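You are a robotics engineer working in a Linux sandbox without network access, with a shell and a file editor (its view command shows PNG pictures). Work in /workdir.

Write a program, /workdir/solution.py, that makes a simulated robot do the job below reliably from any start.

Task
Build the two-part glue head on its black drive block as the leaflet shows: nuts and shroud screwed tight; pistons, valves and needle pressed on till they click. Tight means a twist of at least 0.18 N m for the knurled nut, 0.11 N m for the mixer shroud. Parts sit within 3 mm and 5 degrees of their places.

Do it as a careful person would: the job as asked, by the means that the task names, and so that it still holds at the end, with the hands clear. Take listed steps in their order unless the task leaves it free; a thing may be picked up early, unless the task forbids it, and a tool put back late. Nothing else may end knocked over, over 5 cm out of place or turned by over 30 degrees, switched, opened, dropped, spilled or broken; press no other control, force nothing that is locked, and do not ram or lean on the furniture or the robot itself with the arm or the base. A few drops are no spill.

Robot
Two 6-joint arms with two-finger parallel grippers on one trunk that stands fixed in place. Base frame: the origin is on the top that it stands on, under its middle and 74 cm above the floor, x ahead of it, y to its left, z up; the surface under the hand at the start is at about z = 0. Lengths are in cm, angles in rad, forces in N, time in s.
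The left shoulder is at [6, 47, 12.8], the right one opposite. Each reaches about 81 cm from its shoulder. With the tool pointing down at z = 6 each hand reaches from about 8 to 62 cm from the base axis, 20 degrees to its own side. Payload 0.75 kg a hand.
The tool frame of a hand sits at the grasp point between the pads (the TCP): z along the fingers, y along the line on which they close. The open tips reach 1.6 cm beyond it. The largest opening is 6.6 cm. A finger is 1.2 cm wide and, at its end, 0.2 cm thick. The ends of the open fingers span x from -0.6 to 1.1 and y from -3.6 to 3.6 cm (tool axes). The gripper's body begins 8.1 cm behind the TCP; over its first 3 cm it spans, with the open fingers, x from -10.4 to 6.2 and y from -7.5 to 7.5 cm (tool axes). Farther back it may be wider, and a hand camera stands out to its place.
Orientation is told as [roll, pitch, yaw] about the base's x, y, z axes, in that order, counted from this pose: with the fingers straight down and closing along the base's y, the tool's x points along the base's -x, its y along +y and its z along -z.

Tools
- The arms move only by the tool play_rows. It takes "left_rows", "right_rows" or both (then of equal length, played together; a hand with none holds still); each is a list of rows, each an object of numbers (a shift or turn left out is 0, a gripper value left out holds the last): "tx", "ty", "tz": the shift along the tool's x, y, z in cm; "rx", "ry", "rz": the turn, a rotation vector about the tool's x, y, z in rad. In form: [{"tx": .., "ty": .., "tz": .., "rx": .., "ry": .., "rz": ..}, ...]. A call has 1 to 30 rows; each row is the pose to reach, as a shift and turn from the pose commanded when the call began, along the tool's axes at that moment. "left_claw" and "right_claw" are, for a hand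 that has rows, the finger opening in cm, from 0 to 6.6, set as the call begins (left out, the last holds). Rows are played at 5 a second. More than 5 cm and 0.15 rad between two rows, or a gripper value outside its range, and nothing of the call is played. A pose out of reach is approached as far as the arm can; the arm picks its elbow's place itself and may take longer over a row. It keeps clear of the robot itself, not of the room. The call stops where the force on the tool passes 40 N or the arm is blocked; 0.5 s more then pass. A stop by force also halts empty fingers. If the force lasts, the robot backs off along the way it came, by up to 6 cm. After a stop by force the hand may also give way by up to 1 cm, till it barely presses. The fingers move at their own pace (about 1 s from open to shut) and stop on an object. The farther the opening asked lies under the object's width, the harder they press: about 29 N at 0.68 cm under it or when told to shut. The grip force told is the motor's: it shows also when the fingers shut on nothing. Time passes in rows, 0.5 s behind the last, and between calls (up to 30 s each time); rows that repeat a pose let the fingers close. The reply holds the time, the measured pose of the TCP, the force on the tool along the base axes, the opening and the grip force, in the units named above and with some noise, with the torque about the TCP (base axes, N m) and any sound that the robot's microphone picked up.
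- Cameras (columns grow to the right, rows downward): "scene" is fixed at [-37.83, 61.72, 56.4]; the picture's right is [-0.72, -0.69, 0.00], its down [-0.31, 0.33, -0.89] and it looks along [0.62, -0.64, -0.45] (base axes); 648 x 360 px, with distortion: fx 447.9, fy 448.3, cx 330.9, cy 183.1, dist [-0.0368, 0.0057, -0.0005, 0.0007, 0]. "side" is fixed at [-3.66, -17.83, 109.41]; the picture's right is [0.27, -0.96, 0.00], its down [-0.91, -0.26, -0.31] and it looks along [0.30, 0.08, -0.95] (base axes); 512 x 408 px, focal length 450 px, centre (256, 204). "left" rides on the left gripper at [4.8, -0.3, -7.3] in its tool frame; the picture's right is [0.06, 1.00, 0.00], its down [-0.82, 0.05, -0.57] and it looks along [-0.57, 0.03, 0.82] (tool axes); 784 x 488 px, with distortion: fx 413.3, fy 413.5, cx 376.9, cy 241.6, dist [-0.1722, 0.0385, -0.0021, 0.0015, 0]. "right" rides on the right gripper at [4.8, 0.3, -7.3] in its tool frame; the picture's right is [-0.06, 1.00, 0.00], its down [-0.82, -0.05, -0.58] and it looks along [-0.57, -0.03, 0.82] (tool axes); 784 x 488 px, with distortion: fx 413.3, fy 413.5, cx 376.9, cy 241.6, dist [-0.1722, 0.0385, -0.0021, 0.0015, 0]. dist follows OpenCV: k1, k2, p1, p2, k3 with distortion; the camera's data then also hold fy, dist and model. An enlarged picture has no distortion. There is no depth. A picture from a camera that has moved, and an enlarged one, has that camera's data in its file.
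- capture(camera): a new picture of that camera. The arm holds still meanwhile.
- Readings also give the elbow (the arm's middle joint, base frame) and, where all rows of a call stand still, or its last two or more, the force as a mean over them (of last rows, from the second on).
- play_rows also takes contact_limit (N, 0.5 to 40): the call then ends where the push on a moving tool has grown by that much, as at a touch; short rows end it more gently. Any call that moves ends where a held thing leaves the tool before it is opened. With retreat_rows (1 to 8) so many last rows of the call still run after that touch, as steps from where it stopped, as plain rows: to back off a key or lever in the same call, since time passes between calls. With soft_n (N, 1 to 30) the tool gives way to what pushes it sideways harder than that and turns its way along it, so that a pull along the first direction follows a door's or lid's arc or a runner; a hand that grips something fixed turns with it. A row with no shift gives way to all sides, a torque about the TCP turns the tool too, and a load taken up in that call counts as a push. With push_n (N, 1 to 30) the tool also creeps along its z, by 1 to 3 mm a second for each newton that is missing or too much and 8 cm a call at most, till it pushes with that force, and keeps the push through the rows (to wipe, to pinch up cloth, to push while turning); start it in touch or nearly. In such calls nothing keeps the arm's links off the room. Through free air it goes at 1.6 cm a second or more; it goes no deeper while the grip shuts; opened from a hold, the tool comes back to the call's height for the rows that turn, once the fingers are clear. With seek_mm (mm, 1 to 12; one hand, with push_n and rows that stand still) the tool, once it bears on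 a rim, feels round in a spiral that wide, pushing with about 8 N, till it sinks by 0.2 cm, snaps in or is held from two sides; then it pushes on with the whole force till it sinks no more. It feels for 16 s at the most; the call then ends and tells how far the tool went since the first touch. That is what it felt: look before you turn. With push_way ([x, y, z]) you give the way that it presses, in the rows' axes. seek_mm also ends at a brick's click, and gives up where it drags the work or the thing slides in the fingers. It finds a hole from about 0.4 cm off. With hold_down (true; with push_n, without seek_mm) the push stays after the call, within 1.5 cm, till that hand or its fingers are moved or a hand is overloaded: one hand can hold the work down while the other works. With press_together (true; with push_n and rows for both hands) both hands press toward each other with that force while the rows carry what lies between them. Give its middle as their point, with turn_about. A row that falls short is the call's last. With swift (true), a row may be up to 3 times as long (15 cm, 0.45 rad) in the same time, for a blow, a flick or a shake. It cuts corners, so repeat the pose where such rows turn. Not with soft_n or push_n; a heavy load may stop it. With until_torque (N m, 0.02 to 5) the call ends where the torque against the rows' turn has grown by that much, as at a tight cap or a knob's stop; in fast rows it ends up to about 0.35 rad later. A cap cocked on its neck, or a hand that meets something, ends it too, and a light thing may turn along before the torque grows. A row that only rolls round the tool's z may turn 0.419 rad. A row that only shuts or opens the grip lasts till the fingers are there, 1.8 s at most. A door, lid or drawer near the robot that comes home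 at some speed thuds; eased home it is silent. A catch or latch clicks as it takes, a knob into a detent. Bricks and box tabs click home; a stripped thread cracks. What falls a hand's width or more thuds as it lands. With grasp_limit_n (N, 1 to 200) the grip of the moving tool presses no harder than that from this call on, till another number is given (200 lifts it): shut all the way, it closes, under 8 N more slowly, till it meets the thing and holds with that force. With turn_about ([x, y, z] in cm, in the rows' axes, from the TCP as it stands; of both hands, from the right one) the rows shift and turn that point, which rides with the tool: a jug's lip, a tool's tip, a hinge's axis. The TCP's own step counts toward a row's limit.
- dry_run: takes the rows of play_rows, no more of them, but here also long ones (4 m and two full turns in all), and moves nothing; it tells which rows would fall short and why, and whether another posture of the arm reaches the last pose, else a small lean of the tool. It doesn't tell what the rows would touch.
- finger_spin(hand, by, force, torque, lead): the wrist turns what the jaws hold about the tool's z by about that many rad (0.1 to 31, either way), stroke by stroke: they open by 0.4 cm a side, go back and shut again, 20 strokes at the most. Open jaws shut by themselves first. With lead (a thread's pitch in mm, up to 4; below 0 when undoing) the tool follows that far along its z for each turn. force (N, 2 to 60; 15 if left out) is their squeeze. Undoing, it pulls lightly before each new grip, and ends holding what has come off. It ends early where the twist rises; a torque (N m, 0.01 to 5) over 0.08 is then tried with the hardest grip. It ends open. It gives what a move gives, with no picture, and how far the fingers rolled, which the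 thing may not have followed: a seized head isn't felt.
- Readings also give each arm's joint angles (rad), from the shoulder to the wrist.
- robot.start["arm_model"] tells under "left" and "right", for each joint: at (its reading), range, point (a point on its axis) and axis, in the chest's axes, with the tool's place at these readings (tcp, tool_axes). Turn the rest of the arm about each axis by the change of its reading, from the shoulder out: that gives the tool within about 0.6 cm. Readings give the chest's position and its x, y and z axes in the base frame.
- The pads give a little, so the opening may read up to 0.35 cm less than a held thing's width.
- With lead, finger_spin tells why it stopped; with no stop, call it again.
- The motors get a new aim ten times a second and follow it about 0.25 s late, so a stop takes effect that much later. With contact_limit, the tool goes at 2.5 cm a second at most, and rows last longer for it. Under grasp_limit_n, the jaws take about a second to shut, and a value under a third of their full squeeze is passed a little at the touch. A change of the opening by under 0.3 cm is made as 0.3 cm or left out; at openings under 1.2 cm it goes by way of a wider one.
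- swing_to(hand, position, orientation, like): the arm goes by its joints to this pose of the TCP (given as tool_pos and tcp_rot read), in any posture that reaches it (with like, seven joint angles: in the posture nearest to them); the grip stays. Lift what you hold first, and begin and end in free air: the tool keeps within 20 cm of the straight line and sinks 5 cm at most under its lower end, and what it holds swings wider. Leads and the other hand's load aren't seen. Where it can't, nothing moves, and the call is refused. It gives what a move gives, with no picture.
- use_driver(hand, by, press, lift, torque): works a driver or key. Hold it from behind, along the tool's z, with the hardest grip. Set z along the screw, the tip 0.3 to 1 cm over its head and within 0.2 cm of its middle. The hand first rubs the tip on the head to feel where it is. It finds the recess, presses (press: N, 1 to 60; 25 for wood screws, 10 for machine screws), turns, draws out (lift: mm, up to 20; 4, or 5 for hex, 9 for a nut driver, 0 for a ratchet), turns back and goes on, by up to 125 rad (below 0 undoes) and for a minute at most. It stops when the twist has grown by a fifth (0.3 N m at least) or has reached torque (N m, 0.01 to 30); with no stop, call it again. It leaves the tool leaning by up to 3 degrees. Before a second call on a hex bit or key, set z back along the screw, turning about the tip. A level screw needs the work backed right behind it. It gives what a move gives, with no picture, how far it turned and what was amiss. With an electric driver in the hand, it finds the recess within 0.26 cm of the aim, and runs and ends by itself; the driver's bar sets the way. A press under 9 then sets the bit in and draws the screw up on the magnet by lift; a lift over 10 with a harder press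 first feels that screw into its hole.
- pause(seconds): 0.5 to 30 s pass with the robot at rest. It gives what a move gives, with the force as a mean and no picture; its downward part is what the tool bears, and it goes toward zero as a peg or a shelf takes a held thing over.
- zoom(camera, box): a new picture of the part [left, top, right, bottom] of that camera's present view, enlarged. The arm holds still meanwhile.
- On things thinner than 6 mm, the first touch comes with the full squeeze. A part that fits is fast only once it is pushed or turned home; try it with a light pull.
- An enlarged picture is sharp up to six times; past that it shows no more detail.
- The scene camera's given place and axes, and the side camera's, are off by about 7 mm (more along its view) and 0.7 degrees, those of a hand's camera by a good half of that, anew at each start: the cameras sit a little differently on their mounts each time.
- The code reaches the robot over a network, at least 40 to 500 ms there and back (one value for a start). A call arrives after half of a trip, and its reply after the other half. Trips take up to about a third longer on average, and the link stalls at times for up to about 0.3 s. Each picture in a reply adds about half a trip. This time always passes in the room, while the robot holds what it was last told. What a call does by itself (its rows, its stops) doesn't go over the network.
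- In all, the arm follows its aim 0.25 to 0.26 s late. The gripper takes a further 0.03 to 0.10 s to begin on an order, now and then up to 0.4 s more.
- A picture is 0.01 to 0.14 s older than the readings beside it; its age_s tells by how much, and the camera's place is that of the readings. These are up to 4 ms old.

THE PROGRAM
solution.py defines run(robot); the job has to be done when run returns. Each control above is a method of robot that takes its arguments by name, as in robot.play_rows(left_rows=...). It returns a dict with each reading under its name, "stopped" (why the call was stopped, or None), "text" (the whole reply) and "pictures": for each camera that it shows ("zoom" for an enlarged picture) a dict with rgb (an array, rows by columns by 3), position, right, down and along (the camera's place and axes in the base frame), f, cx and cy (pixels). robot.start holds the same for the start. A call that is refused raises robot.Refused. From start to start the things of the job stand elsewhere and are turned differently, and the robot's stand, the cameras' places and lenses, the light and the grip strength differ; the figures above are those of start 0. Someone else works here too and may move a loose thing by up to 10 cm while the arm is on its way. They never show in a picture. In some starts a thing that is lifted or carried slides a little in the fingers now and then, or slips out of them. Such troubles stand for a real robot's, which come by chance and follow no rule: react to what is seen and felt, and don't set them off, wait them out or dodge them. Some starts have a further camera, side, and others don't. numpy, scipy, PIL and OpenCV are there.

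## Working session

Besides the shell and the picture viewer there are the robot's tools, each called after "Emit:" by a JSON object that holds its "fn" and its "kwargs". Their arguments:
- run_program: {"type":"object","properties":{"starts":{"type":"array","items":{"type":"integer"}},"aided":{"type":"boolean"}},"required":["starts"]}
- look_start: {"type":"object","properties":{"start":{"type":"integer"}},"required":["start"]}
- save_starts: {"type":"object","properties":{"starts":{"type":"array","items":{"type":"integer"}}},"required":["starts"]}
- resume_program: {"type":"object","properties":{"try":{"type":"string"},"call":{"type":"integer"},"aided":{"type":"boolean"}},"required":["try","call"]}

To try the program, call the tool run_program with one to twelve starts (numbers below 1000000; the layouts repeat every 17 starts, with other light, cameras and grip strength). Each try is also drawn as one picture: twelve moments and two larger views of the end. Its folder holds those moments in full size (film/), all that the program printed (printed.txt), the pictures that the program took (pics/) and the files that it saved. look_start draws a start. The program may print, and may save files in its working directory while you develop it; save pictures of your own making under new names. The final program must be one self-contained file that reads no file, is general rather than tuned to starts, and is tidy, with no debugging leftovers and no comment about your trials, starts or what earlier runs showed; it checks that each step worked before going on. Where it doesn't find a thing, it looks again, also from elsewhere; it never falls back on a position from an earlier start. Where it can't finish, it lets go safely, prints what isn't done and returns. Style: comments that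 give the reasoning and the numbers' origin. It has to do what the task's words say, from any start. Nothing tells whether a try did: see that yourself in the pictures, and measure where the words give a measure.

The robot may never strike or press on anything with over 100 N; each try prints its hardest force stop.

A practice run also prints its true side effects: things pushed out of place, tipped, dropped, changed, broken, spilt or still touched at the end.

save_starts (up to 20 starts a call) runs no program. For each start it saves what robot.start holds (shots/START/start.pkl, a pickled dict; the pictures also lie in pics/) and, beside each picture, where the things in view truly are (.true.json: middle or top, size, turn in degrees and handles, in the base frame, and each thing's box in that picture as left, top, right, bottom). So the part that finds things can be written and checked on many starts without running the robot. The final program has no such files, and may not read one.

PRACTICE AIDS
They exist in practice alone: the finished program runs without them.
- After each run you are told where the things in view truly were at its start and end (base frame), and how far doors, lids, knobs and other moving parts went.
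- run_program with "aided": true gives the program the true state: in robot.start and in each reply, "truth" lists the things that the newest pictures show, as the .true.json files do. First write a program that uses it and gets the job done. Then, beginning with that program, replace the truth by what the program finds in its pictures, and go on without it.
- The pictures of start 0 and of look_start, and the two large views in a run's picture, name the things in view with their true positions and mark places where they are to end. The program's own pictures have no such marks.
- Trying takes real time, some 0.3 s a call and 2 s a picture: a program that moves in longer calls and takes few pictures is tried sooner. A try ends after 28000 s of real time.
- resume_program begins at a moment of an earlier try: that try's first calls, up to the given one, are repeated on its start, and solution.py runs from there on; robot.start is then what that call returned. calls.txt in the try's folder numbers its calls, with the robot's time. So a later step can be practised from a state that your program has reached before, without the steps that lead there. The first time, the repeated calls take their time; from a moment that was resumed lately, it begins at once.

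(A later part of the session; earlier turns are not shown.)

```bash
cd /workdir; cat src/00_head.py src/30_things.py src/40_grasps.py
```

```text
"""Builds the two-part glue head on its drive block.

Lengths are in cm, angles in rad, forces in N.  A pose is a 4x4 matrix.
"""
import functools
import itertools

import cv2
import numpy as np
from scipy.optimize import least_squares, lsq_linear
from scipy.sparse.csgraph import dijkstra
from scipy.spatial.transform import Rotation

X, Y, Z = np.eye(3)
CHANCE = np.random.default_rng(0)   # makes a second attempt differ from the first


class Trouble(Exception):
    """A step did not work out; the caller decides whether to try again."""
# ---------------------------------------------------------------- the things
# Sizes were measured from close pictures.  Each part has its origin under its middle and its z axis
# pointing up as it is built in.  The block and the manifold have their long side along y.

MAT, PALE, DARK, BLUE, RED, ORANGE, YELLOW, GREEN, UNKNOWN = range(9)


def circle(centre, r):
    """Samples round a level circle: their places, the step from one to the next, and the way outward."""
    count = 32 if r > .5 else 12
    out = about(2, (np.arange(count) + .5) * 2 * np.pi / count)[:, :, 0]
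    return centre + r * out, np.cross(Z, out) * 2 * np.pi * r / count, out


def rectangle(centre, u, v):
    """The same for the rectangle with the half sides u and v, leaving out its corners."""
    sides = []
    for across, along in (u, v), (-u, v), (v, u), (-v, u):
        length = np.linalg.norm(along)
        share = np.linspace(-1, 1, min(4 + int(4 * length), 40))[:, None] * max(1 - .5 / length, .7)
        sides.append(np.broadcast_arrays(centre + across + share * along, (share[1] - share[0]) * along, unit(across)))
    return np.concatenate(sides, axis=1)


def edge(samples, below, above):
    """Edge samples with the normals of the two faces that meet there, each given as (outward, upward)."""
    points, steps, out = samples
    return np.stack([points, steps, below[0] * out + below[1] * Z, above[0] * out + above[1] * Z], 1)


def hole(x, y, z, r, facing=1):
    return edge(circle([x, y, z], r), (0, facing), (0, facing))


def flat_edge(samples, normal):
    """Edge samples of something printed on a flat face."""
    return np.stack(np.broadcast_arrays(*samples[:2], normal, normal), 1)


def bands(r, *heights):
    return [edge(circle(Z * z, r), (1, 0), (1, 0)) for z in heights]


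class Kind:
    """A shape, made of lathed bodies (x, y, [(radius, z), ...]) and boxes (half x, half y, z0, z1, chamfer).

    paint: from the bottom up, (up to this z, its colours, colours that it may also show).
    labels: the square letters A (centre, normal, half side); each has a B across the middle.
    hold, width: the height at which the fingers take it, and its width there.
    lying: on its side, the height of its middle and how far its top end points down.
    fussy: how much it minds being pressed home by a leaning hand.
    flips: whether it can come to stand upside down, and is then the wrong way up.
    """

    def __init__(self, name, lathes=(), boxes=(), paint=(), marks=(), labels=(), hold=0., width=0., lying=None,
                 fussy=0., flips=False):
        self.name, self.boxes, self.paint, self.hold, self.width = name, boxes, paint, hold, width
        self.fussy, self.flips = fussy, flips
        self.lying_height, self.slant = lying or (width / 2, 0.)
        self.lathes = [(np.array([x, y, 0.]), np.array(profile, float)) for x, y, profile in lathes]
        # For collisions everything is a prism: centre, half sizes, radius of its upright edges.
        self.prisms = [([0, 0, (z0 + z1) / 2], [hx, hy, (z1 - z0) / 2], 0) for hx, hy, z0, z1, _ in boxes]
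        edges, cones = list(marks), []
        for hx, hy, z0, z1, c in boxes:
            edges += [edge(rectangle(Z * z, X * (hx - less), Y * (hy - less)), *faces) for z, less, faces in (
                (z0, 0, [(0, -1), (1, 0)]), (z1 - c, 0, [(1, 0), (.7, .7)]), (z1, c, [(.7, .7), (0, 1)]))]
        for centre, profile in self.lathes:
            closed = np.r_[profile[:1] * [0, 1], profile, profile[-1:] * [0, 1]]
            normals = unit(np.diff(closed, axis=0)[:, ::-1] * [1, -1])
            edges += [edge(circle(centre + Z * z, r), *normals[i:i + 2]) for i, (r, z) in enumerate(profile)]
            for (r0, z0), (r1, z1) in zip(profile, profile[1:]):
                if z1 - z0 > .25:
                    r = max(r0, r1)
                    self.prisms.append((centre + Z * (z0 + z1) / 2, [r, r, (z1 - z0) / 2], r))
                    cones.append([*centre[:2], r0, z0, r1, z1])
        self.labels = []
        for centre, normal, half in labels:
            for sign in 1, -1:
                frame = rectangle(np.array(centre) * [1, sign, 1], Y * half, np.cross(normal, Y) * half)
                edges.append(flat_edge(frame, normal))
                self.labels.append((frame[0] - .25 * half * frame[2], normal, sign))
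        self.rims, self.cones = np.concatenate(edges), np.reshape(cones, (-1, 6))
        self.foot = 2 * max(self.prisms[0][1][:2])
        self.height = max(centre[2] + half[2] for centre, half, _ in self.prisms)
        self.radius = np.linalg.norm(self.rims[:, 0] - Z * self.height / 2, axis=1).max()

    def coat(self, height):
        """Its colours at a height, and those that it may also show there."""
        return next((list(own), list(allowed)) for top, own, allowed in self.paint if height <= top)

    def balls(self):
        """Balls (x, y, z, radius) that roughly fill it, for while it is carried."""
        balls = []
        for centre, half, _ in self.prisms:
            r = min(half[:2])
            for y in np.linspace(r - half[1], half[1] - r, 1 + int(2 * (half[1] - r) / 1.5)):
                for z in np.linspace(-1, 1, 3) * max(half[2] - .7 * r, 0):
                    balls.append([centre[0], centre[1] + y, centre[2] + z, min(r, half[2] + .3 * r)])
        return np.unique(balls, axis=0)

    def edges(self, eye):
        """Edge samples that face the eye: places, steps, and weights, which are halved inside the outline."""
        facing = np.einsum('ik,ijk->ij', unit(eye - self.rims[:, 0]), self.rims[:, 2:])
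        seen = facing.max(1) > .12
        found = [(self.rims[seen, 0], self.rims[seen, 1], np.where(facing[seen].min(1) < 0, 1, .5))]
        for x, y, r0, z0, r1, z1 in self.cones:   # the two lines along which the eye grazes a cone
            cosine = (r0 + (r1 - r0) * (eye[2] - z0) / (z1 - z0)) / np.hypot(eye[0] - x, eye[1] - y)
            count = 3 + int(3 * (z1 - z0))
            for sign in (1, -1) * int(abs(cosine) < 1):
                out = about(2, np.arctan2(eye[1] - y, eye[0] - x) + sign * np.arccos(cosine))[:, 0]
                step = (out * (r1 - r0) + Z * (z1 - z0)) / count
                found.append(([x, y, z0] + out * r0 + np.outer(np.arange(count) + .5, step),
                              np.tile(step, (count, 1)), np.ones(count)))
        return [np.concatenate(column) for column in zip(*found)]

    def hides(self, eye, points):
        """Which points it hides from the eye; its own surface doesn't count."""
        ray = points - eye
        ray[np.abs(ray) < 1e-9] = 1e-9
        x, y, r0, z0, r1, z1 = self.cones.T[:, :, None]
        ends = (np.array([z0 + .01, z1 - .01]) - eye[2]) / ray[:, 2]
        first, last = np.maximum(ends.min(0), 0), np.minimum(ends.max(0), 1)
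        nearest = ((x - eye[0]) * ray[:, 0] + (y - eye[1]) * ray[:, 1]) / (ray[:, :2] ** 2).sum(1)
        at = eye + np.array([first, last, np.clip(nearest, first, last)])[..., None] * ray
        within = np.hypot(at[..., 0] - x, at[..., 1] - y) < r0 + (r1 - r0) * (at[..., 2] - z0) / (z1 - z0) - .03
        hidden = (within & (first < last)).any((0, 1))
        for hx, hy, z0, z1, c in self.boxes:
            c = c / 2 + .03
            ends = (np.array([[[c - hx, c - hy, z0 + .01]], [[hx - c, hy - c, z1 - c]]]) - eye) / ray
            hidden |= np.maximum(ends.min(0).max(1), 0) < np.minimum(ends.max(0).min(1), 1)
        return hidden


def turned(name, profile, **more):
    return Kind(name, [(0, 0, profile)], **more)


def barrel(name, r, colour):
    return turned(name, [(r, 0), (r, 4.94), (r - .06, 5)], paint=[(5, [colour], [DARK])], hold=3.5, width=2 * r,
                  marks=bands(r, .7, 4.4) + [hole(0, 0, 5, r - .26), hole(0, 0, 0, r - .26, -1)])


def piston(name, r, bore):
    return turned(name, [(r, 0), (r, 1.62), (r - .18, 1.8)], paint=[(1.8, [PALE], [DARK])], hold=1., width=2 * r,
                  marks=bands(r, .39, .59, 1.19, 1.4) + [hole(0, 0, 0, bore, -1)], flips=True)


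TIE_ROD = [(.6, 3.4), (.6, 8.4), (.4, 8.4), (.4, 9.9), (.29, 9.9), (.29, 11.5), (.2, 11.6)]
BLOCK = Kind('drive block',
             [(0, 6.4, TIE_ROD), (0, -6.4, TIE_ROD),
              (0, 2.1, [(.75, 3.4), (.75, 4.6), (.35, 4.6), (.35, 5.48), (.23, 5.6)]),
              (0, -2.1, [(.65, 3.4), (.65, 4.6), (.25, 4.6), (.25, 5.48), (.13, 5.6)])],
             [(4.2, 9.4, 0, .8, .1), (2.5, 7.6, .8, 3.4, .15)],
             paint=[(.9, [PALE], [DARK]), (3.5, [DARK], []), (12, [PALE, DARK], [MAT])], hold=3.2,
             marks=[hole(x, y, 1.03, .17) for x in (-3.4, 3.4) for y in (-8.6, 8.6)], labels=[([-2.5, 2, 2], -X, .65)])
LARGE_PISTON, SMALL_PISTON = piston('large piston', 1.36, .37), piston('small piston', .96, .27)
RESIN_BARREL, HARDENER_BARREL = barrel('resin barrel', 1.8, BLUE), barrel('hardener barrel', 1.4, RED)
OUTLET = [(1.28, 2.5), (1.28, 4.23), (.89, 4.23), (.89, 5.06), (.4, 5.06), (.4, 5.85), (.25, 6)]
MANIFOLD = Kind('manifold', [(0, 0, OUTLET)], [(2, 7.6, .5, 2.5, .08)],
                paint=[(6, [PALE], [DARK, BLUE, RED])], hold=1.5, width=4.,
                marks=[hole(0, sign * y, 2.5, r) for y, r in ((2.9, .81), (6.4, .43)) for sign in (1, -1)],
                labels=[([-1.2, 4.5, 2.5], Z, .5), ([-2, 2.1, 1.47], -X, .7)])
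NUT = turned('knurled nut', [(.74, 0), (.74, .88), (1.25, .88), (1.25, 2.06)], paint=[(2.1, [YELLOW], [DARK, ORANGE])],
             marks=[hole(0, 0, 2.06, .32), hole(0, 0, 0, .32, -1)], hold=1.5, width=2.5, lying=(1.05, -.5),
             flips=True)
VALVE = turned('check valve', [(.6, 0), (.68, .08), (.68, 1.85), (.75, 1.85), (.75, 2.8), (.7, 2.86)],
               paint=[(1.85, [PALE, DARK], [MAT]), (2.9, [ORANGE], [RED, YELLOW, DARK])],
               marks=bands(.68, .28, .44, .72, .88) + [hole(0, 0, 2.86, .29)], hold=2.4, width=1.5, lying=(.73, -.038),
               fussy=14., flips=True)
MIXER = turned('mixer tube', [(.86, 0), (.86, 1.12), (.52, 1.54), (.52, 5.9), (.47, 6), (.28, 6), (.28, 6.68)],
               paint=[(6.7, [PALE], [DARK, GREEN])], hold=3.6, width=1.04, lying=(.7, .071))
SHROUD = turned('mixer shroud', [(1.34, 0), (1.34, 2.4), (1.06, 2.4), (1.06, 5.6)], paint=[(5.6, [DARK], [PALE])],
                marks=[hole(0, 0, 5.6, .61), hole(0, 0, 0, 1.14, -1)], hold=3.9, width=2.12, lying=(1.3, .087),
                flips=True)
NEEDLE = turned('dosing needle', [(.6, 0), (.6, 1.29), (.2, 1.74), (.06, 1.74), (.06, 2.7)],
                paint=[(1.74, [GREEN], [DARK]), (2.7, [PALE], [MAT, DARK])], hold=.75, width=1.2)
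PEG_BOARD = Kind('peg board', boxes=[(2.8, 8.5, 0, .75, .08)], paint=[(2, [PALE], [DARK])], hold=.6)
# Its pegs hardly show, but are in the way.
PEG_BOARD.prisms += [([0, y, 1.2], [r, r, .5], r) for y, r in ((0, .95), (5.6, .35), (-5.6, .35))]
# The leaflet's frame lies in its sheet: origin in the middle of its lower edge, z up the slope.
LEAFLET = Kind('leaflet', boxes=[(.2, 21, 0, 32.3, 0)], paint=[(33, [PALE], range(DARK, UNKNOWN))], hold=2.,
               marks=[flat_edge(rectangle([-.2, 0, 16.15], Y * 21, Z * 16.15), -X)], lying=(13.24, -.96))
STAND = turned('stand of an arm', [(10.5, 0), (10.5, .7), (7, .7), (7, 18)])
# The robot refuses to bring a hand into these, round its post and its stands; mapped with dry_run.
POST = turned('post', [(5.9, 0), (5.9, 5.6), (3.6, 5.6), (3.6, 14)])
KEEP_OUT = turned('zone round a stand', [(7, 0), (7, 18)])
KEEP_OUT.prisms = [([2.55, 0, 6.9], [8.4, 9.75, 3.45], 7.3)]
STANDS = np.array([[6, 47, 0], [6, -47, 0]])


class Thing:
    def __init__(self, kind, where, margin=.25):
        self.kind, self.pose = kind, where
        self.margin = margin   # how far off its place may be, sideways
        self.home = False      # whether it is built in for good
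        self.turned = 0.       # how far it has been screwed
        self.troubles = 0      # how often the present work on it has gone wrong
        self.pushes = 0        # how often it has been pushed since it was put in

    @property
    def middle(self):
        return carry(self.pose, Z * self.kind.height / 2)


# A nut lies either aslant on both its ends, or level on its rim alone.
STANDING, LYING, UPSIDE_DOWN, ON_RIM = range(4)


def resting(kind, place, heading, attitude):
    """The pose of a thing that rests on the table with its middle over a place."""
    tilt, height = {STANDING: (0, kind.height / 2), LYING: (np.pi / 2 + kind.slant, kind.lying_height),
                    UPSIDE_DOWN: (np.pi, kind.height / 2), ON_RIM: (np.pi / 2, kind.width / 2)}[attitude]
    R = about(2, heading) @ about(1, tilt)
    return pose(np.r_[place, height] - R[:, 2] * kind.height / 2, R)


def is_lying(where):
    return abs(where[2, 2]) < .85


def is_upright(where):
    return where[2, 2] >= .85
# ---------------------------------------------------------------- choosing grasps
# The fingers close across a part's axis, and the hand may lean against that axis by any angle.  A
# lying part is taken with a slanted hand, which is slanted the other way once the part is upright.

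LEANS = np.radians([0, 12, 24, 35, 45, 55, 68, 90, 112, 125, 140, 180,
                    -12, -24, -35, -45, -55, -68, -90, -112, -125, -140])
SPARE = .7   # the least by which the fingers open wider than the part


class Grasp:
    """A way to hold a part: the tool's pose in the part's frame, and what speaks against it."""

    def __init__(self, frame, hold, pinch, width, cost, makeshift=False):
        R = frame @ TOOL_DOWN
        self.pose = pose(Z * hold - R @ pinch, R)
        self.hold, self.width, self.cost, self.makeshift = hold, width, cost, makeshift


def proper_grasps(kind):
    """The grasps in which a part can be built in."""
    if kind is MANIFOLD:   # by its sides, or from anywhere by its round boss
        holds = ([(heading, kind.hold, kind.width, 0) for heading in (np.pi / 2, -np.pi / 2)]
                 + [(heading, 3.5, 2.56, 1.5) for heading in np.arange(0, 6.28, np.pi / 6)])
    else:
        holds = [(0, kind.hold, kind.width, 0)]
    # The part's axis passes through the middle of the pads, or nearer their tips if it lies low.
    # With a positive lean the camera is above the hand at the seat, and sees more.
    return [Grasp(about(2, heading) @ about(1, lean), hold, [across, 0, along], width,
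                  cost + more + abs(np.sin(lean)) + .4 * (lean < 0))
            for heading, hold, width, cost in holds for across, along, more in ((.2, .9, 0), (.3, 1.2, .5))
            for lean in LEANS if kind is not MANIFOLD or abs(lean) < 1]


def overturning_grasps(kind):
    """Grasps by the foot of a part that stands upside down, which only serve to move it or lay it down."""
    return [Grasp(about(1, np.pi - lean), .55, [.2, 0, 1], kind.foot, 1, True) for lean in LEANS if abs(lean) < 1.3]


def makeshift_grasps(arms, room, kind, where):
    """Grasps that only take a lying part out of a tight corner: off its middle, askew or by its ends.

    They are found by drawing many at random, and again near the best of those.
    """
    first, last = (.4, .9) if kind is NEEDLE else (.5, kind.height - .4)
    by_ends = kind is not NEEDLE and kind.height + SPARE < OPEN

    def grasp(draw):
        hold, skew, lean, across, along, side, way = draw
        hold, skew, width = first + hold * (last - first), skew - .5, max(kind.width, kind.foot)
        if by_ends and way > .7:
            hold, skew, width = kind.height / 2, skew / 2 + np.pi / 2, kind.height
        frame = about(0, skew) @ about(1, (.6 + 1.95 * lean) * (1 if side > .5 else -1))
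        askew = min(abs(skew), abs(skew - np.pi / 2))
        return Grasp(frame, hold, [.65 * across - .05, 0, 1 + .35 * along], width + 1.6 * askew, 1 + 2 * askew, True)

    draws = CHANCE.random((400, 7))
    for spread in .15, .08, .04, 0:
        grasps = [grasp(draw) for draw in draws]
        costs = Station(arms, room, grasps, kind, where, least=-3).costs.min(0) + [g.cost for g in grasps]
        best = np.argsort(costs)[:15]
        draws = np.r_[draws[best], np.clip(np.repeat(draws[best], 12, 0) + CHANCE.normal(0, spread, (180, 7)), 0, 1)]
    return [grasps[i] for i in best]


def rolls_of(kind, where, step):
    """The poses of a part that look the same, as far as a grasp can make use of them, and their costs."""
    if kind is MANIFOLD:
        angles = costs = np.zeros(1)
    elif is_lying(where):   # the fingers have to close nearly level
        slopes = np.tile([0, .15, -.15, .3, -.3], 2)
        angles, costs = np.arctan2(where[2, 1], where[2, 0]) + np.repeat([0, np.pi], 5) + slopes, 3 * np.abs(slopes)
    else:
        angles = np.arange(0, 6.28, step)
        costs = 0 * angles
    return where @ pose(rotation=about(2, angles)), costs


def reach_costs(arm, room, tools, openings, rise, least):
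    """What speaks against coming down to each tool pose from `rise` above; inf if it can't be done."""
    costs = np.full(len(tools), np.inf)
    good = np.flatnonzero(tools[:, 2, 2] < -.3)
    q = arm.solve(np.array([tools[good], *way_up(tools[good], rise / 2), way_up(tools[good], rise)[-1]]))
    joints = joint_room(q).min(0)
    fine = (joints > 0) & (np.nan_to_num(np.abs(np.diff(q, axis=0))).max((0, 2), initial=0) < .6)
    if fine.any():
        good, q, joints = good[fine], q[:, fine], joints[fine]
        clear = np.min([room.clearance(arm, level, openings[good]) for level in q]
                       + [room.clearance(arm, q[0], openings[good] - SPARE)], axis=0)
        # Near the stretched arm and the straight wrist, small steps of the tool are large ones of the joints.
        awkward = (np.maximum(1 - joints / .06, 0) + np.maximum(1 - q[0, :, 2], 0) * 2
                   + np.maximum(.6 - q[0, :, 4], 0) * 2 + np.abs(q[0, :, 3]) * .15 + np.abs(q[0, :, 5]) * .05)
        tight = .5 / (np.maximum(clear, 0) + .15) - 40 * np.minimum(clear, 0)
        costs[good] = np.where(clear > least, awkward + tight, np.inf)
    return costs


class Station:
    """A pose at which a part is taken or left.  For each arm and grasp: its cost, and how the part is rolled.

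    A clearance just under nothing only eats into the margins, and is let pass as a last resort.
    whim adds chance costs of up to that size, by which the hand comes from another side.
    """

    def __init__(self, arms, room, grasps, kind, where, rise=0., step=.2, least=-.15, whim=0.):
        self.pose = where
        # High enough for the fingertips to clear the part's highest point.
        self.rise = max(rise, 2.2 + max(where[2, 2] * (end - kind.hold) for end in (0, kind.height))
                        + kind.width / 2 * is_lying(where))
        rolls, slopes = rolls_of(kind, where, step)
        usable = [i for i, grasp in enumerate(grasps) if not (grasp.makeshift and is_upright(where))]
        tools = np.concatenate([rolls @ grasps[i].pose for i in usable])
        openings = np.repeat([grasps[i].width + SPARE for i in usable], len(rolls))
        costs = np.full((len(arms), len(grasps), len(rolls)), np.inf)
        costs[:, usable] = np.reshape([reach_costs(arm, room, tools, openings, self.rise, least) for arm in arms],
                                      (len(arms), -1, len(rolls))) + slopes
        costs += whim / 2 * (CHANCE.random((len(arms), len(grasps), 1)) + CHANCE.random((len(arms), 1, len(rolls))))
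        self.costs, self.rolled = costs.min(2), rolls[costs.argmin(2)]


def stopovers(room, kind, attitude):
    """Free places on the table at which a part can change hands or be taken anew."""
    lying = attitude in (LYING, ON_RIM)
    grid = np.array([[x, y, .6] for x in np.arange(13, 40., 1.5) for y in np.arange(-39, 39.1, 1.5)])
    size = 7.6 if kind is MANIFOLD else max(kind.height * lying, kind.width) / 2
    spare = room.distance(grid, 14.) - size
    best = {np.argmax(np.minimum(spare, 6) - .2 * np.linalg.norm(grid[:, :2] - wish, axis=1))
            for wish in ([24, 15], [24, -15], [31, 0], [24, 30], [24, -30])}
    return [resting(kind, grid[i, :2], heading, attitude) for i in best if spare[i] > 1.5
            for heading in (np.arange(0, 6.28, np.pi / 3) if lying or kind is MANIFOLD else [0])]


class Carry:
    """The first leg of the cheapest way that takes a part from where it is to its seat.

    Setting it down on the way costs as much as a quite awkward grasp, and more if it is laid down, as
    it may roll.  If the seat isn't ready yet, `later` is the room as it will be by then, and the part
    only goes to a stopover.
    """

    def __init__(self, arms, room, kind, where, seat, rise, later=None, whim=0.):
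        grasps = proper_grasps(kind)
        layovers = [(None, 0), (STANDING, 4.)]
        if kind is not MANIFOLD or is_lying(where):
            layovers.append((ON_RIM if kind is NUT else LYING, 6.))
        if not is_lying(where) and not is_upright(where):
            grasps += overturning_grasps(kind)
            layovers.append((UPSIDE_DOWN, 6.))
        start = Station(arms, room, grasps, kind, where, whim=whim)
        if is_lying(where) and kind is not MANIFOLD and start.costs.min() > 4:
            grasps += makeshift_grasps(arms, room, kind, where)
            start = Station(arms, room, grasps, kind, where, whim=whim)
        stations, tolls = [start, Station(arms, later or room, grasps, kind, seat, rise, whim=whim)], [0, 0]
        stations[1].costs += kind.fussy * np.hypot(*np.array([grasp.pose[2, :2] for grasp in grasps]).T)
        for attitude, toll in layovers:
            if attitude is not None:
                more = [Station(arms, later or room, grasps, kind, place, step=.4)
                        for place in stopovers(later or room, kind, attitude)]
                stations, tolls = stations + more, tolls + [toll] * len(more)
            costs = np.array([station.costs for station in stations])
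            legs = (costs[:, None] + costs + [grasp.cost for grasp in grasps]).reshape(len(costs), len(costs), -1)
            lengths = legs.min(2) + np.array(tolls)
            lengths[:, 0] = np.inf
            totals = lengths[0] + dijkstra(lengths.T, indices=1)
            if later:
                totals[1] = np.inf
            to = totals.argmin()
            if totals[to] < 7 + toll or np.isinf(start.costs).all():
                break
        arm, grasp = np.unravel_index(legs[0, to].argmin(), start.costs.shape)
        self.cost, self.arm, self.grasp, self.to_seat = totals[to], arms[arm], grasps[grasp], to == 1
        self.start, self.goal = start.rolled[arm, grasp], stations[to].rolled[arm, grasp]
        self.lift, self.rise = start.rise, stations[to].rise
        self.c = start.costs[arm, grasp], stations[to].costs[arm, grasp]  # DEV
```

```bash
cd /workdir; cat src/70_handling.py src/80_job.py
```

```text
# ---------------------------------------------------------------- handling a part

HOVER = 1.3   # how high a part's foot stops over its seat's mouth while it is measured
# Snaps take about 12 N, and from about 17 N on a part slides between the pads.
GRIP_BEARS = 14.5


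class Lost(Trouble):
    """A part is not where it was thought to be."""


def widest(arm, room, tool, width):
    """The opening that leaves most room on both sides of the fingers at this tool pose."""
    openings = np.minimum(width + np.array([SPARE, 1.2, 2.]), OPEN)
    clear = room.clearance(arm, np.tile(arm.solve(tool), (3, 1)), openings)
    return openings[np.argmax(np.minimum(clear, (openings - width) / 2) + 1e-3 * openings)]


def lookout(arm, room, above, part, opening):
    """A posture at or behind the pose above a part, from which the camera has the part well in its picture."""
    for back in 0, 2, 4, 7:
        tool = above @ pose(-back * Z)
        _, y, z = carry(inverse(tool @ arm.mount), part.middle)
        q = arm.solve(tool)
        if abs(y / z) < .36 and joint_room(q) > 0 and (not back or room.clearance(arm, q, opening)[0] > .5):
            return q
    return arm.solve(above)


class Hand:
    """One arm at work on one part, from taking it to letting it go."""

    def __init__(self, cell, part, plan):
        self.cell, self.part, self.plan, self.arm = cell, part, plan, plan.arm
        self.held = None   # the part's pose in the tool's frame
        self.width = 0.    # the opening with the part between the pads
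        self.room = cell.room(part)

    def take(self):
        """Takes a last look at the part, grips and lifts it.  Tells False if the plan no longer fits its place."""
        cell, arm, part, plan = self.cell, self.arm, self.part, self.plan
        tool = plan.start @ plan.grasp.pose
        opening = widest(arm, self.room, tool, plan.grasp.width)
        cell.park(cell.other(arm))
        cell.travel(arm, lookout(arm, self.room, way_up(tool, plan.lift)[-1], part, opening), opening)
        view = cell.picture(arm)
        fit = examine(part, view, cell.known(part))
        log('before', part, fit, view)  # DEV
        if fit.quality < .35:
            raise Lost('it is not where it was')
        moved, part.pose = fit.pose @ inverse(part.pose), fit.pose
        plan.start, before, tool = moved @ plan.start, tool, moved @ tool
        way = way_up(tool, plan.lift)
        if (np.linalg.norm(gap(tool, before) * np.repeat([1, 3], 3)) > .8
                or joint_room(arm.solve(np.array([tool, *way]))).min() < -.01):
            return False
        for waypoint in way[:-1]:
            arm.slide(waypoint)
        if not arm.arrive(tool):
            self.let_go(opening, plan.lift)
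            raise Lost('the fingers did not get round it')
        held = inverse(arm.tool()) @ plan.start
        if plan.grasp.makeshift and is_lying(plan.start):   # the pads square it up; it is laid down that much turned
            between = heading_of(arm.tool()[:3, 1]) - heading_of(plan.start[:3, 2])
            askew = (between + np.pi / 4) % (np.pi / 2) - np.pi / 4
            start, plan.goal = (swung(where, Z * plan.grasp.hold, askew) for where in (plan.start, plan.goal))
            held = inverse(arm.tool()) @ start
        arm.grip(0, 5, grasp_limit_n=200)
        log('gripped', part, arm, tool)  # DEV
        least = .8 if plan.grasp.makeshift else plan.grasp.width - .45
        if not least < arm.opening < plan.grasp.width + .2:
            self.let_go(opening, plan.lift)
            raise Lost('the fingers did not shut on it')
        # Shutting has drawn it to the middle between the pads.
        self.held, self.width = shifted(held, -Y * carry(held, Z * plan.grasp.hold)[1]), arm.opening
        for waypoint in way:
            arm.slide(waypoint, 2)
        return True

    def holds(self):
        return self.held is not None and self.arm.opening > min(self.width - .3, .5 * self.width)

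    def bring(self, where, height):
        """Carries the part to above a place, and sees there how it now sits in the fingers.  Gives the view."""
        arm = self.arm
        above = shifted(where @ inverse(self.held), Z * height)
        self.cell.travel(arm, arm.solve(above), holding=(self.part, self.held))
        if not self.holds():
            raise Lost('it slipped out of the fingers')
        view = self.cell.picture(arm)
        # Between the pads it can shift, and swivel about the line on which they close.
        part = Thing(self.part.kind, view.tool @ self.held)
        pinch = pose(carry(part.pose, Z * self.plan.grasp.hold), view.tool[:3, :3])
        fit = Fit(part, [view], pinch, [.15, .05, .1, .015, .02, .015], starts=32)
        for play in [.4, .05, .55, .015, .02, .015], [.35, .05, .45, .015, .22, .015]:
            wide = Fit(part, [view], pinch, play, starts=128)
            if wide.quality > fit.quality + .045:   # more than the added freedom gains by chance
                fit = wide
        log('in hand', self.part, fit, view)  # DEV
        if fit.quality < (.2 if part.kind is MIXER else .33):   # the mixer's edges are faint
            raise Trouble('it is not seen in the fingers')
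        self.held = inverse(view.tool) @ fit.pose
        return view

    def tool_for(self, where):
        """The tool pose that puts the part at a place."""
        tool = where @ inverse(self.held)
        q = self.arm.solve(tool)
        if joint_room(q) < -.03 or self.room.clearance(self.arm, q, self.arm.opening)[0] < -.35:
            raise Trouble('it has slid too far in the fingers')
        return tool

    def let_go(self, opening, rise):
        arm, self.held = self.arm, None
        arm.relax()
        arm.grip(opening, 3)
        for waypoint in way_up(arm.tool(), rise):
            arm.slide(waypoint, 2)

    def leave(self, where, rise):
        """Lets go of the part, which is to stay at this place."""
        self.part.pose = where
        self.let_go(widest(self.arm, self.room, self.arm.tool(), self.plan.grasp.width), rise)

    def set_down(self, where, rise):
        """Puts the part on the table.  If the hand can't make up for how it has slid, it rights itself there."""
        self.bring(where, 2.)
        try:
            tool = self.tool_for(where)
        except Trouble:
            tool = where @ self.plan.grasp.pose
            tool = shifted(tool, -Z * min(carry(tool @ self.held, self.part.kind.rims[:, 0])[:, 2].min(), 0))
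        self.arm.creep(tool, .1, self.held[:3, 3])
        self.leave(where, rise)

    def put_back(self):
        """Returns the part to where it was taken from, by feel, as it isn't known just how it is held."""
        arm, where, lift = self.arm, self.plan.start, self.plan.lift
        tool = where @ self.plan.grasp.pose
        *low, high = way_up(tool, lift)
        try:
            self.cell.travel(arm, arm.solve(high), holding=(self.part, self.held))
            for waypoint in low:
                arm.slide(waypoint)
        except Trouble:   # then onto whatever is below
            tool = shifted(arm.tool(), Z * (tool - arm.tool())[2, 3])
            where = tool @ self.held
        height = (arm.tool() - tool)[2, 3]
        try:
            while height > .25 and arm.bearing() < TOUCH:
                height = max(height - .5, 0)
                arm.slide(shifted(tool, Z * height))
        finally:
            self.leave(where, lift)

    def insert(self, step, anchor, attempt):
        """Brings the part over its seat, and feeds it in.  The seat is measured in the same picture as the part."""
        arm, part, seat = self.arm, self.part, self.plan.goal
        view = self.bring(seat, step.entry + HOVER)
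        others = self.cell.known(part) + [Thing(part.kind, view.tool @ self.held)]
        fit = Fit(anchor, [view], view.pose, [.1, .1, .1, .004, .004, .004], others)
        log('anchor', anchor, fit, view)  # DEV
        if fit.quality > GOOD_FIT - .1:
            seat = fit.pose @ inverse(anchor.pose) @ seat
        # After two misses the measurement is in doubt, most of all along the line of sight.
        aside = unit(view.pose[:3, 2] * [1, 1, 0]) * .16 * (0, 0, 1, -1)[attempt]
        goal, foot = self.tool_for(shifted(seat, aside)), self.held[:3, 3]
        arm.clicked = False
        arm.creep(shifted(goal, Z * (step.entry + .25)), .04, foot)
        for depth in -.03, .2:
            if arm.bearing() < TOUCH:
                arm.nudge(shifted(goal, Z * (step.entry - depth)), foot)
            log('entry', part, arm, goal, foot)  # DEV

        def height():
            return -arm.miss(goal, foot)[2]

        # A soft arm that is sent 6 mm on presses with a few newtons only, if the part stands on a rim.
        for level in np.linspace(max(step.entry - .6, step.rest), step.rest, 1 + int(step.entry / 2)):
            arm.follow(arm.line(shifted(goal, Z * level), .38), .4, free=False)
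            log('down', part, arm, goal, foot)  # DEV
            if height() > level + .3 and not arm.clicked:
                arm.press(8, goal, foot)
                log('shove', part, arm, goal, foot)  # DEV
                if height() > max(level + .3, step.entry - .25) and not arm.clicked:
                    raise Trouble('it did not go in')
        for force in step.forces:
            if step.clicks:
                over = arm.clicked or height() < -.2 or step.stays and arm.bearing() > GRIP_BEARS
            else:
                over = height() < step.rest + .12
            if over:
                break
            arm.press(force, goal, foot)
            log('press %d' % force, part, arm, goal, foot)  # DEV
        if not (arm.clicked or (step.stays and height() < step.stays if step.clicks else height() < step.rest + .3)):
            raise Trouble('it did not go home')
        self.leave(shifted(self.plan.goal, Z * (.4 if step.clicks else step.rest)), self.plan.rise)
        part.home = step.clicks and arm.clicked
# ---------------------------------------------------------------- the job

class Step:
    """One part's seat in the block's frame, and how deep it goes in after the first touch (entry).

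    stays: from this height down it stands by itself, and can be pushed home from above.
    rest: how high it sits before it is screwed down by so many turns, with the pads at the height
    turn_at, to at least this torque.
    """

    def __init__(self, kind, y, z, entry, clicks=False, stays=0., rest=0., turns=0., turn_at=0., torque=0.):
        self.kind, self.seat, self.entry, self.clicks, self.stays = kind, pose([0, y, z]), entry, clicks, stays
        self.rest, self.turns, self.turn_at, self.torque = rest, turns, turn_at, torque
        self.forces = (9, 12, 15, 18, 21, 24, 27) if clicks else (7,) if turns else (7, 11, 15)
        self.part = None


def leaflet_steps():
    """The steps in the leaflet's order, with the large piston and the blue barrel on side A."""
    return [Step(LARGE_PISTON, 2.1, 4.6, 1., True, .3), Step(SMALL_PISTON, -2.1, 4.6, 1., True, .3),
            Step(RESIN_BARREL, 2.1, 3.4, 3.), Step(HARDENER_BARREL, -2.1, 3.4, 3.), Step(MANIFOLD, 0, 7.9, 3.2),
            *[Step(NUT, y, 10.4, 1.2, rest=.6, turns=6.1, turn_at=1.1, torque=.18) for y in (6.4, -6.4)],
            *[Step(VALVE, y, 9.2, 1.2, True, .65) for y in (2.9, -2.9)],
            Step(MIXER, 0, 12.96, .94), Step(SHROUD, 0, 12.13, 7.6, rest=.5, turns=3., turn_at=3.2, torque=.11),
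            Step(NEEDLE, 0, 18.8, .9, True)]


MAX_TROUBLES = 9   # with one part, before the job is given up


class Job:
    def __init__(self, robot):
        self.cell, self.steps = Cell(robot), leaflet_steps()
        self.why = 'it does not stay where it is put'   # the last trouble

    def seat(self, step):
        return self.cell.block.pose @ step.seat

    def entered(self, step):
        """Whether a part is in or on its seat, though perhaps not home."""
        T = inverse(self.seat(step)) @ step.part.pose
        return np.hypot(*T[:2, 3]) < .4 and T[2, 2] > .98 and -.5 < T[2, 3] < step.entry + .3

    def parts(self):
        return [step.part for step in self.steps]

    def built_before(self, step):
        return [Thing(other.kind, self.seat(other)) for other in self.steps[:self.steps.index(step)]]

    def make_way(self, step):
        """Moves a part to a free place if it would be hard to get at once the steps before it are done."""
        cell, built = self.cell, self.built_before(step)
        then, bare = (Station(cell.arms, cell.room(*self.parts(), also=things), proper_grasps(step.kind), step.kind,
                              step.part.pose).costs.min() for things in (built, []))
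        return then < min(bare + 3, 8) or self.move(step, cell.room(step.part, also=built))

    def clear_round(self, step):
        """Moves away the nearest loose part that may keep the hands from this one."""
        def distance(other):
            return np.linalg.norm(other.part.middle - step.part.middle) - other.kind.radius

        for other in sorted(self.steps[self.steps.index(step) + 1:], key=distance):
            later = self.cell.room(other.part, also=self.built_before(other))
            if distance(other) < 9 and self.persist(other, lambda: self.move(other, later), 1):
                return

    def move(self, step, later=None):
        """Takes a part one leg towards its seat, or to a stopover that is free `later`.  Tells whether it did."""
        cell, part = self.cell, step.part
        plan = Carry(cell.arms, cell.room(part), part.kind, part.pose, self.seat(step), step.entry + HOVER, later,
                     whim=min(.5 * part.troubles, 2))
        log('plan', part, plan)  # DEV
        if np.isinf(plan.cost):
            if not later:
                self.clear_round(step)
            raise Lost('no hand can take it')
        if self.entered(step):
            plan.lift = max(plan.lift, step.entry + HOVER)
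        hand = Hand(cell, part, plan)
        try:
            if not hand.take():
                return False
            if plan.to_seat:
                self.feed(hand, step)
            else:
                hand.set_down(plan.goal, plan.rise)
            return True
        except Trouble:
            if hand.held is None:
                raise
            if hand.holds():
                hand.put_back()
                raise
            part.pose = hand.arm.tool() @ hand.held
            hand.arm.slide(shifted(hand.arm.tool(), 2 * Z))
            raise Lost('it slipped out of the fingers')

    def feed(self, hand, step):
        """Tries a few times to insert the part that a hand holds, measuring anew each time."""
        manifold = next(part for part in self.parts() if part.kind is MANIFOLD)
        anchor = manifold if manifold.home and step.kind is not NUT else self.cell.block
        for attempt in range(4):
            try:
                return hand.insert(step, anchor, attempt)
            except Trouble as why:
                log('trouble', why)  # DEV
                if not hand.holds():
                    raise
                height = (hand.arm.tool() @ hand.held)[2, 3] - hand.plan.goal[2, 3]
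                if height < step.entry + .8:
                    hand.arm.relax()
                    hand.arm.slide(shifted(hand.arm.tool(), Z * (step.entry + HOVER - height)))
                elif attempt:
                    raise
        raise Trouble('it does not go in')

    def check(self, step):
        """Sees whether a part that has no click or thread to tell it has gone all the way down."""
        cell, part = self.cell, step.part
        views = [cell.picture(min(cell.arms, key=lambda arm: np.linalg.norm(arm.tool()[:3, 3] - part.middle)))]
        fit = on_seat(cell, part, views)
        if not fit or abs(fit.motion[2]) > .2:
            fit = on_seat(cell, part, views + [cell.look_at(part.middle, (17, 23), whim=2.)])
        if not fit:
            raise Lost('it is not on its seat')
        part.home = fit.pose[2, 3] < self.seat(step)[2, 3] + .25
        if not part.home:
            part.pose = fit.pose
            raise Trouble('it stands too high')

    def locate(self, step):
        """Finds a part again.  If it was last at its seat it may well be in it."""
        cell, part, seat = self.cell, step.part, self.seat(step)
        near = part.middle
        if np.linalg.norm((near - seat[:3, 3])[:2]) < 2:
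            views = [cell.look_at(carry(seat, Z * part.kind.height), (17, 23), whim=3.) for _ in range(2)]
            if not self.entered(step):
                part.pose = shifted(seat, Z * max(step.rest, .4 * step.clicks))
            fit = on_seat(cell, part, views, .5)
            if fit:
                part.pose = shifted(part.pose, Z * fit.motion[2])
                return
        part.turned = 0.
        cell.find_again(part, near)

    def advance(self, step):
        """Does what a part needs next.  Tells whether it is home."""
        part = step.part
        if self.entered(step) and step.turns:
            Screwing(self.cell, part, step).run()
        elif self.entered(step) and step.stays and part.pushes < 2:
            part.pushes += 1
            push_home(self.cell, part)
        elif self.move(step) and self.entered(step):
            part.pushes = 0
            if not step.turns and not step.clicks:
                self.check(step)
        return part.home

    def persist(self, step, action, patience):
        """Repeats an action till it tells that it is finished, finding its part again if need be.  Tells if it is."""
        step.part.troubles, lost = 0, False
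        for _ in range(8 + 3 * patience):
            try:
                if lost:
                    self.locate(step)
                    lost = False
                if action():
                    return True
            except Trouble as why:
                log('trouble', why)  # DEV
                step.part.troubles, lost, self.why = step.part.troubles + 1, lost or isinstance(why, Lost), why
                if step.part.troubles > patience:
                    break
        return False

    def build(self):
        cell = self.cell
        cell.survey()
        for step in self.steps:   # of two parts that are alike, the one farther left goes to the left seat
            step.part = max((thing for thing in cell.known(*self.parts()) if thing.kind is step.kind),
                            key=lambda thing: thing.middle[1])
        log('surveyed', self)  # DEV
        for step in self.steps[1:]:
            self.persist(step, lambda: self.make_way(step), 3)
        for step in self.steps:
            if not self.persist(step, lambda: self.advance(step), MAX_TROUBLES):
                raise Trouble(f'{step.kind.name}: {self.why}')
            step.part.pose = self.seat(step)
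            log('done', self, step)  # DEV


def run(robot):
    job = Job(robot)
    try:
        job.build()
    except Trouble as why:
        print(f'Stopped: {why}.')
        print('Not done:', ', '.join(step.kind.name for step in job.steps if not (step.part and step.part.home)))
    for arm in job.cell.arms:
        try:
            job.cell.park(arm)
        except Trouble as why:
            print(f'The {arm.side} hand is not parked: {why}.')
```

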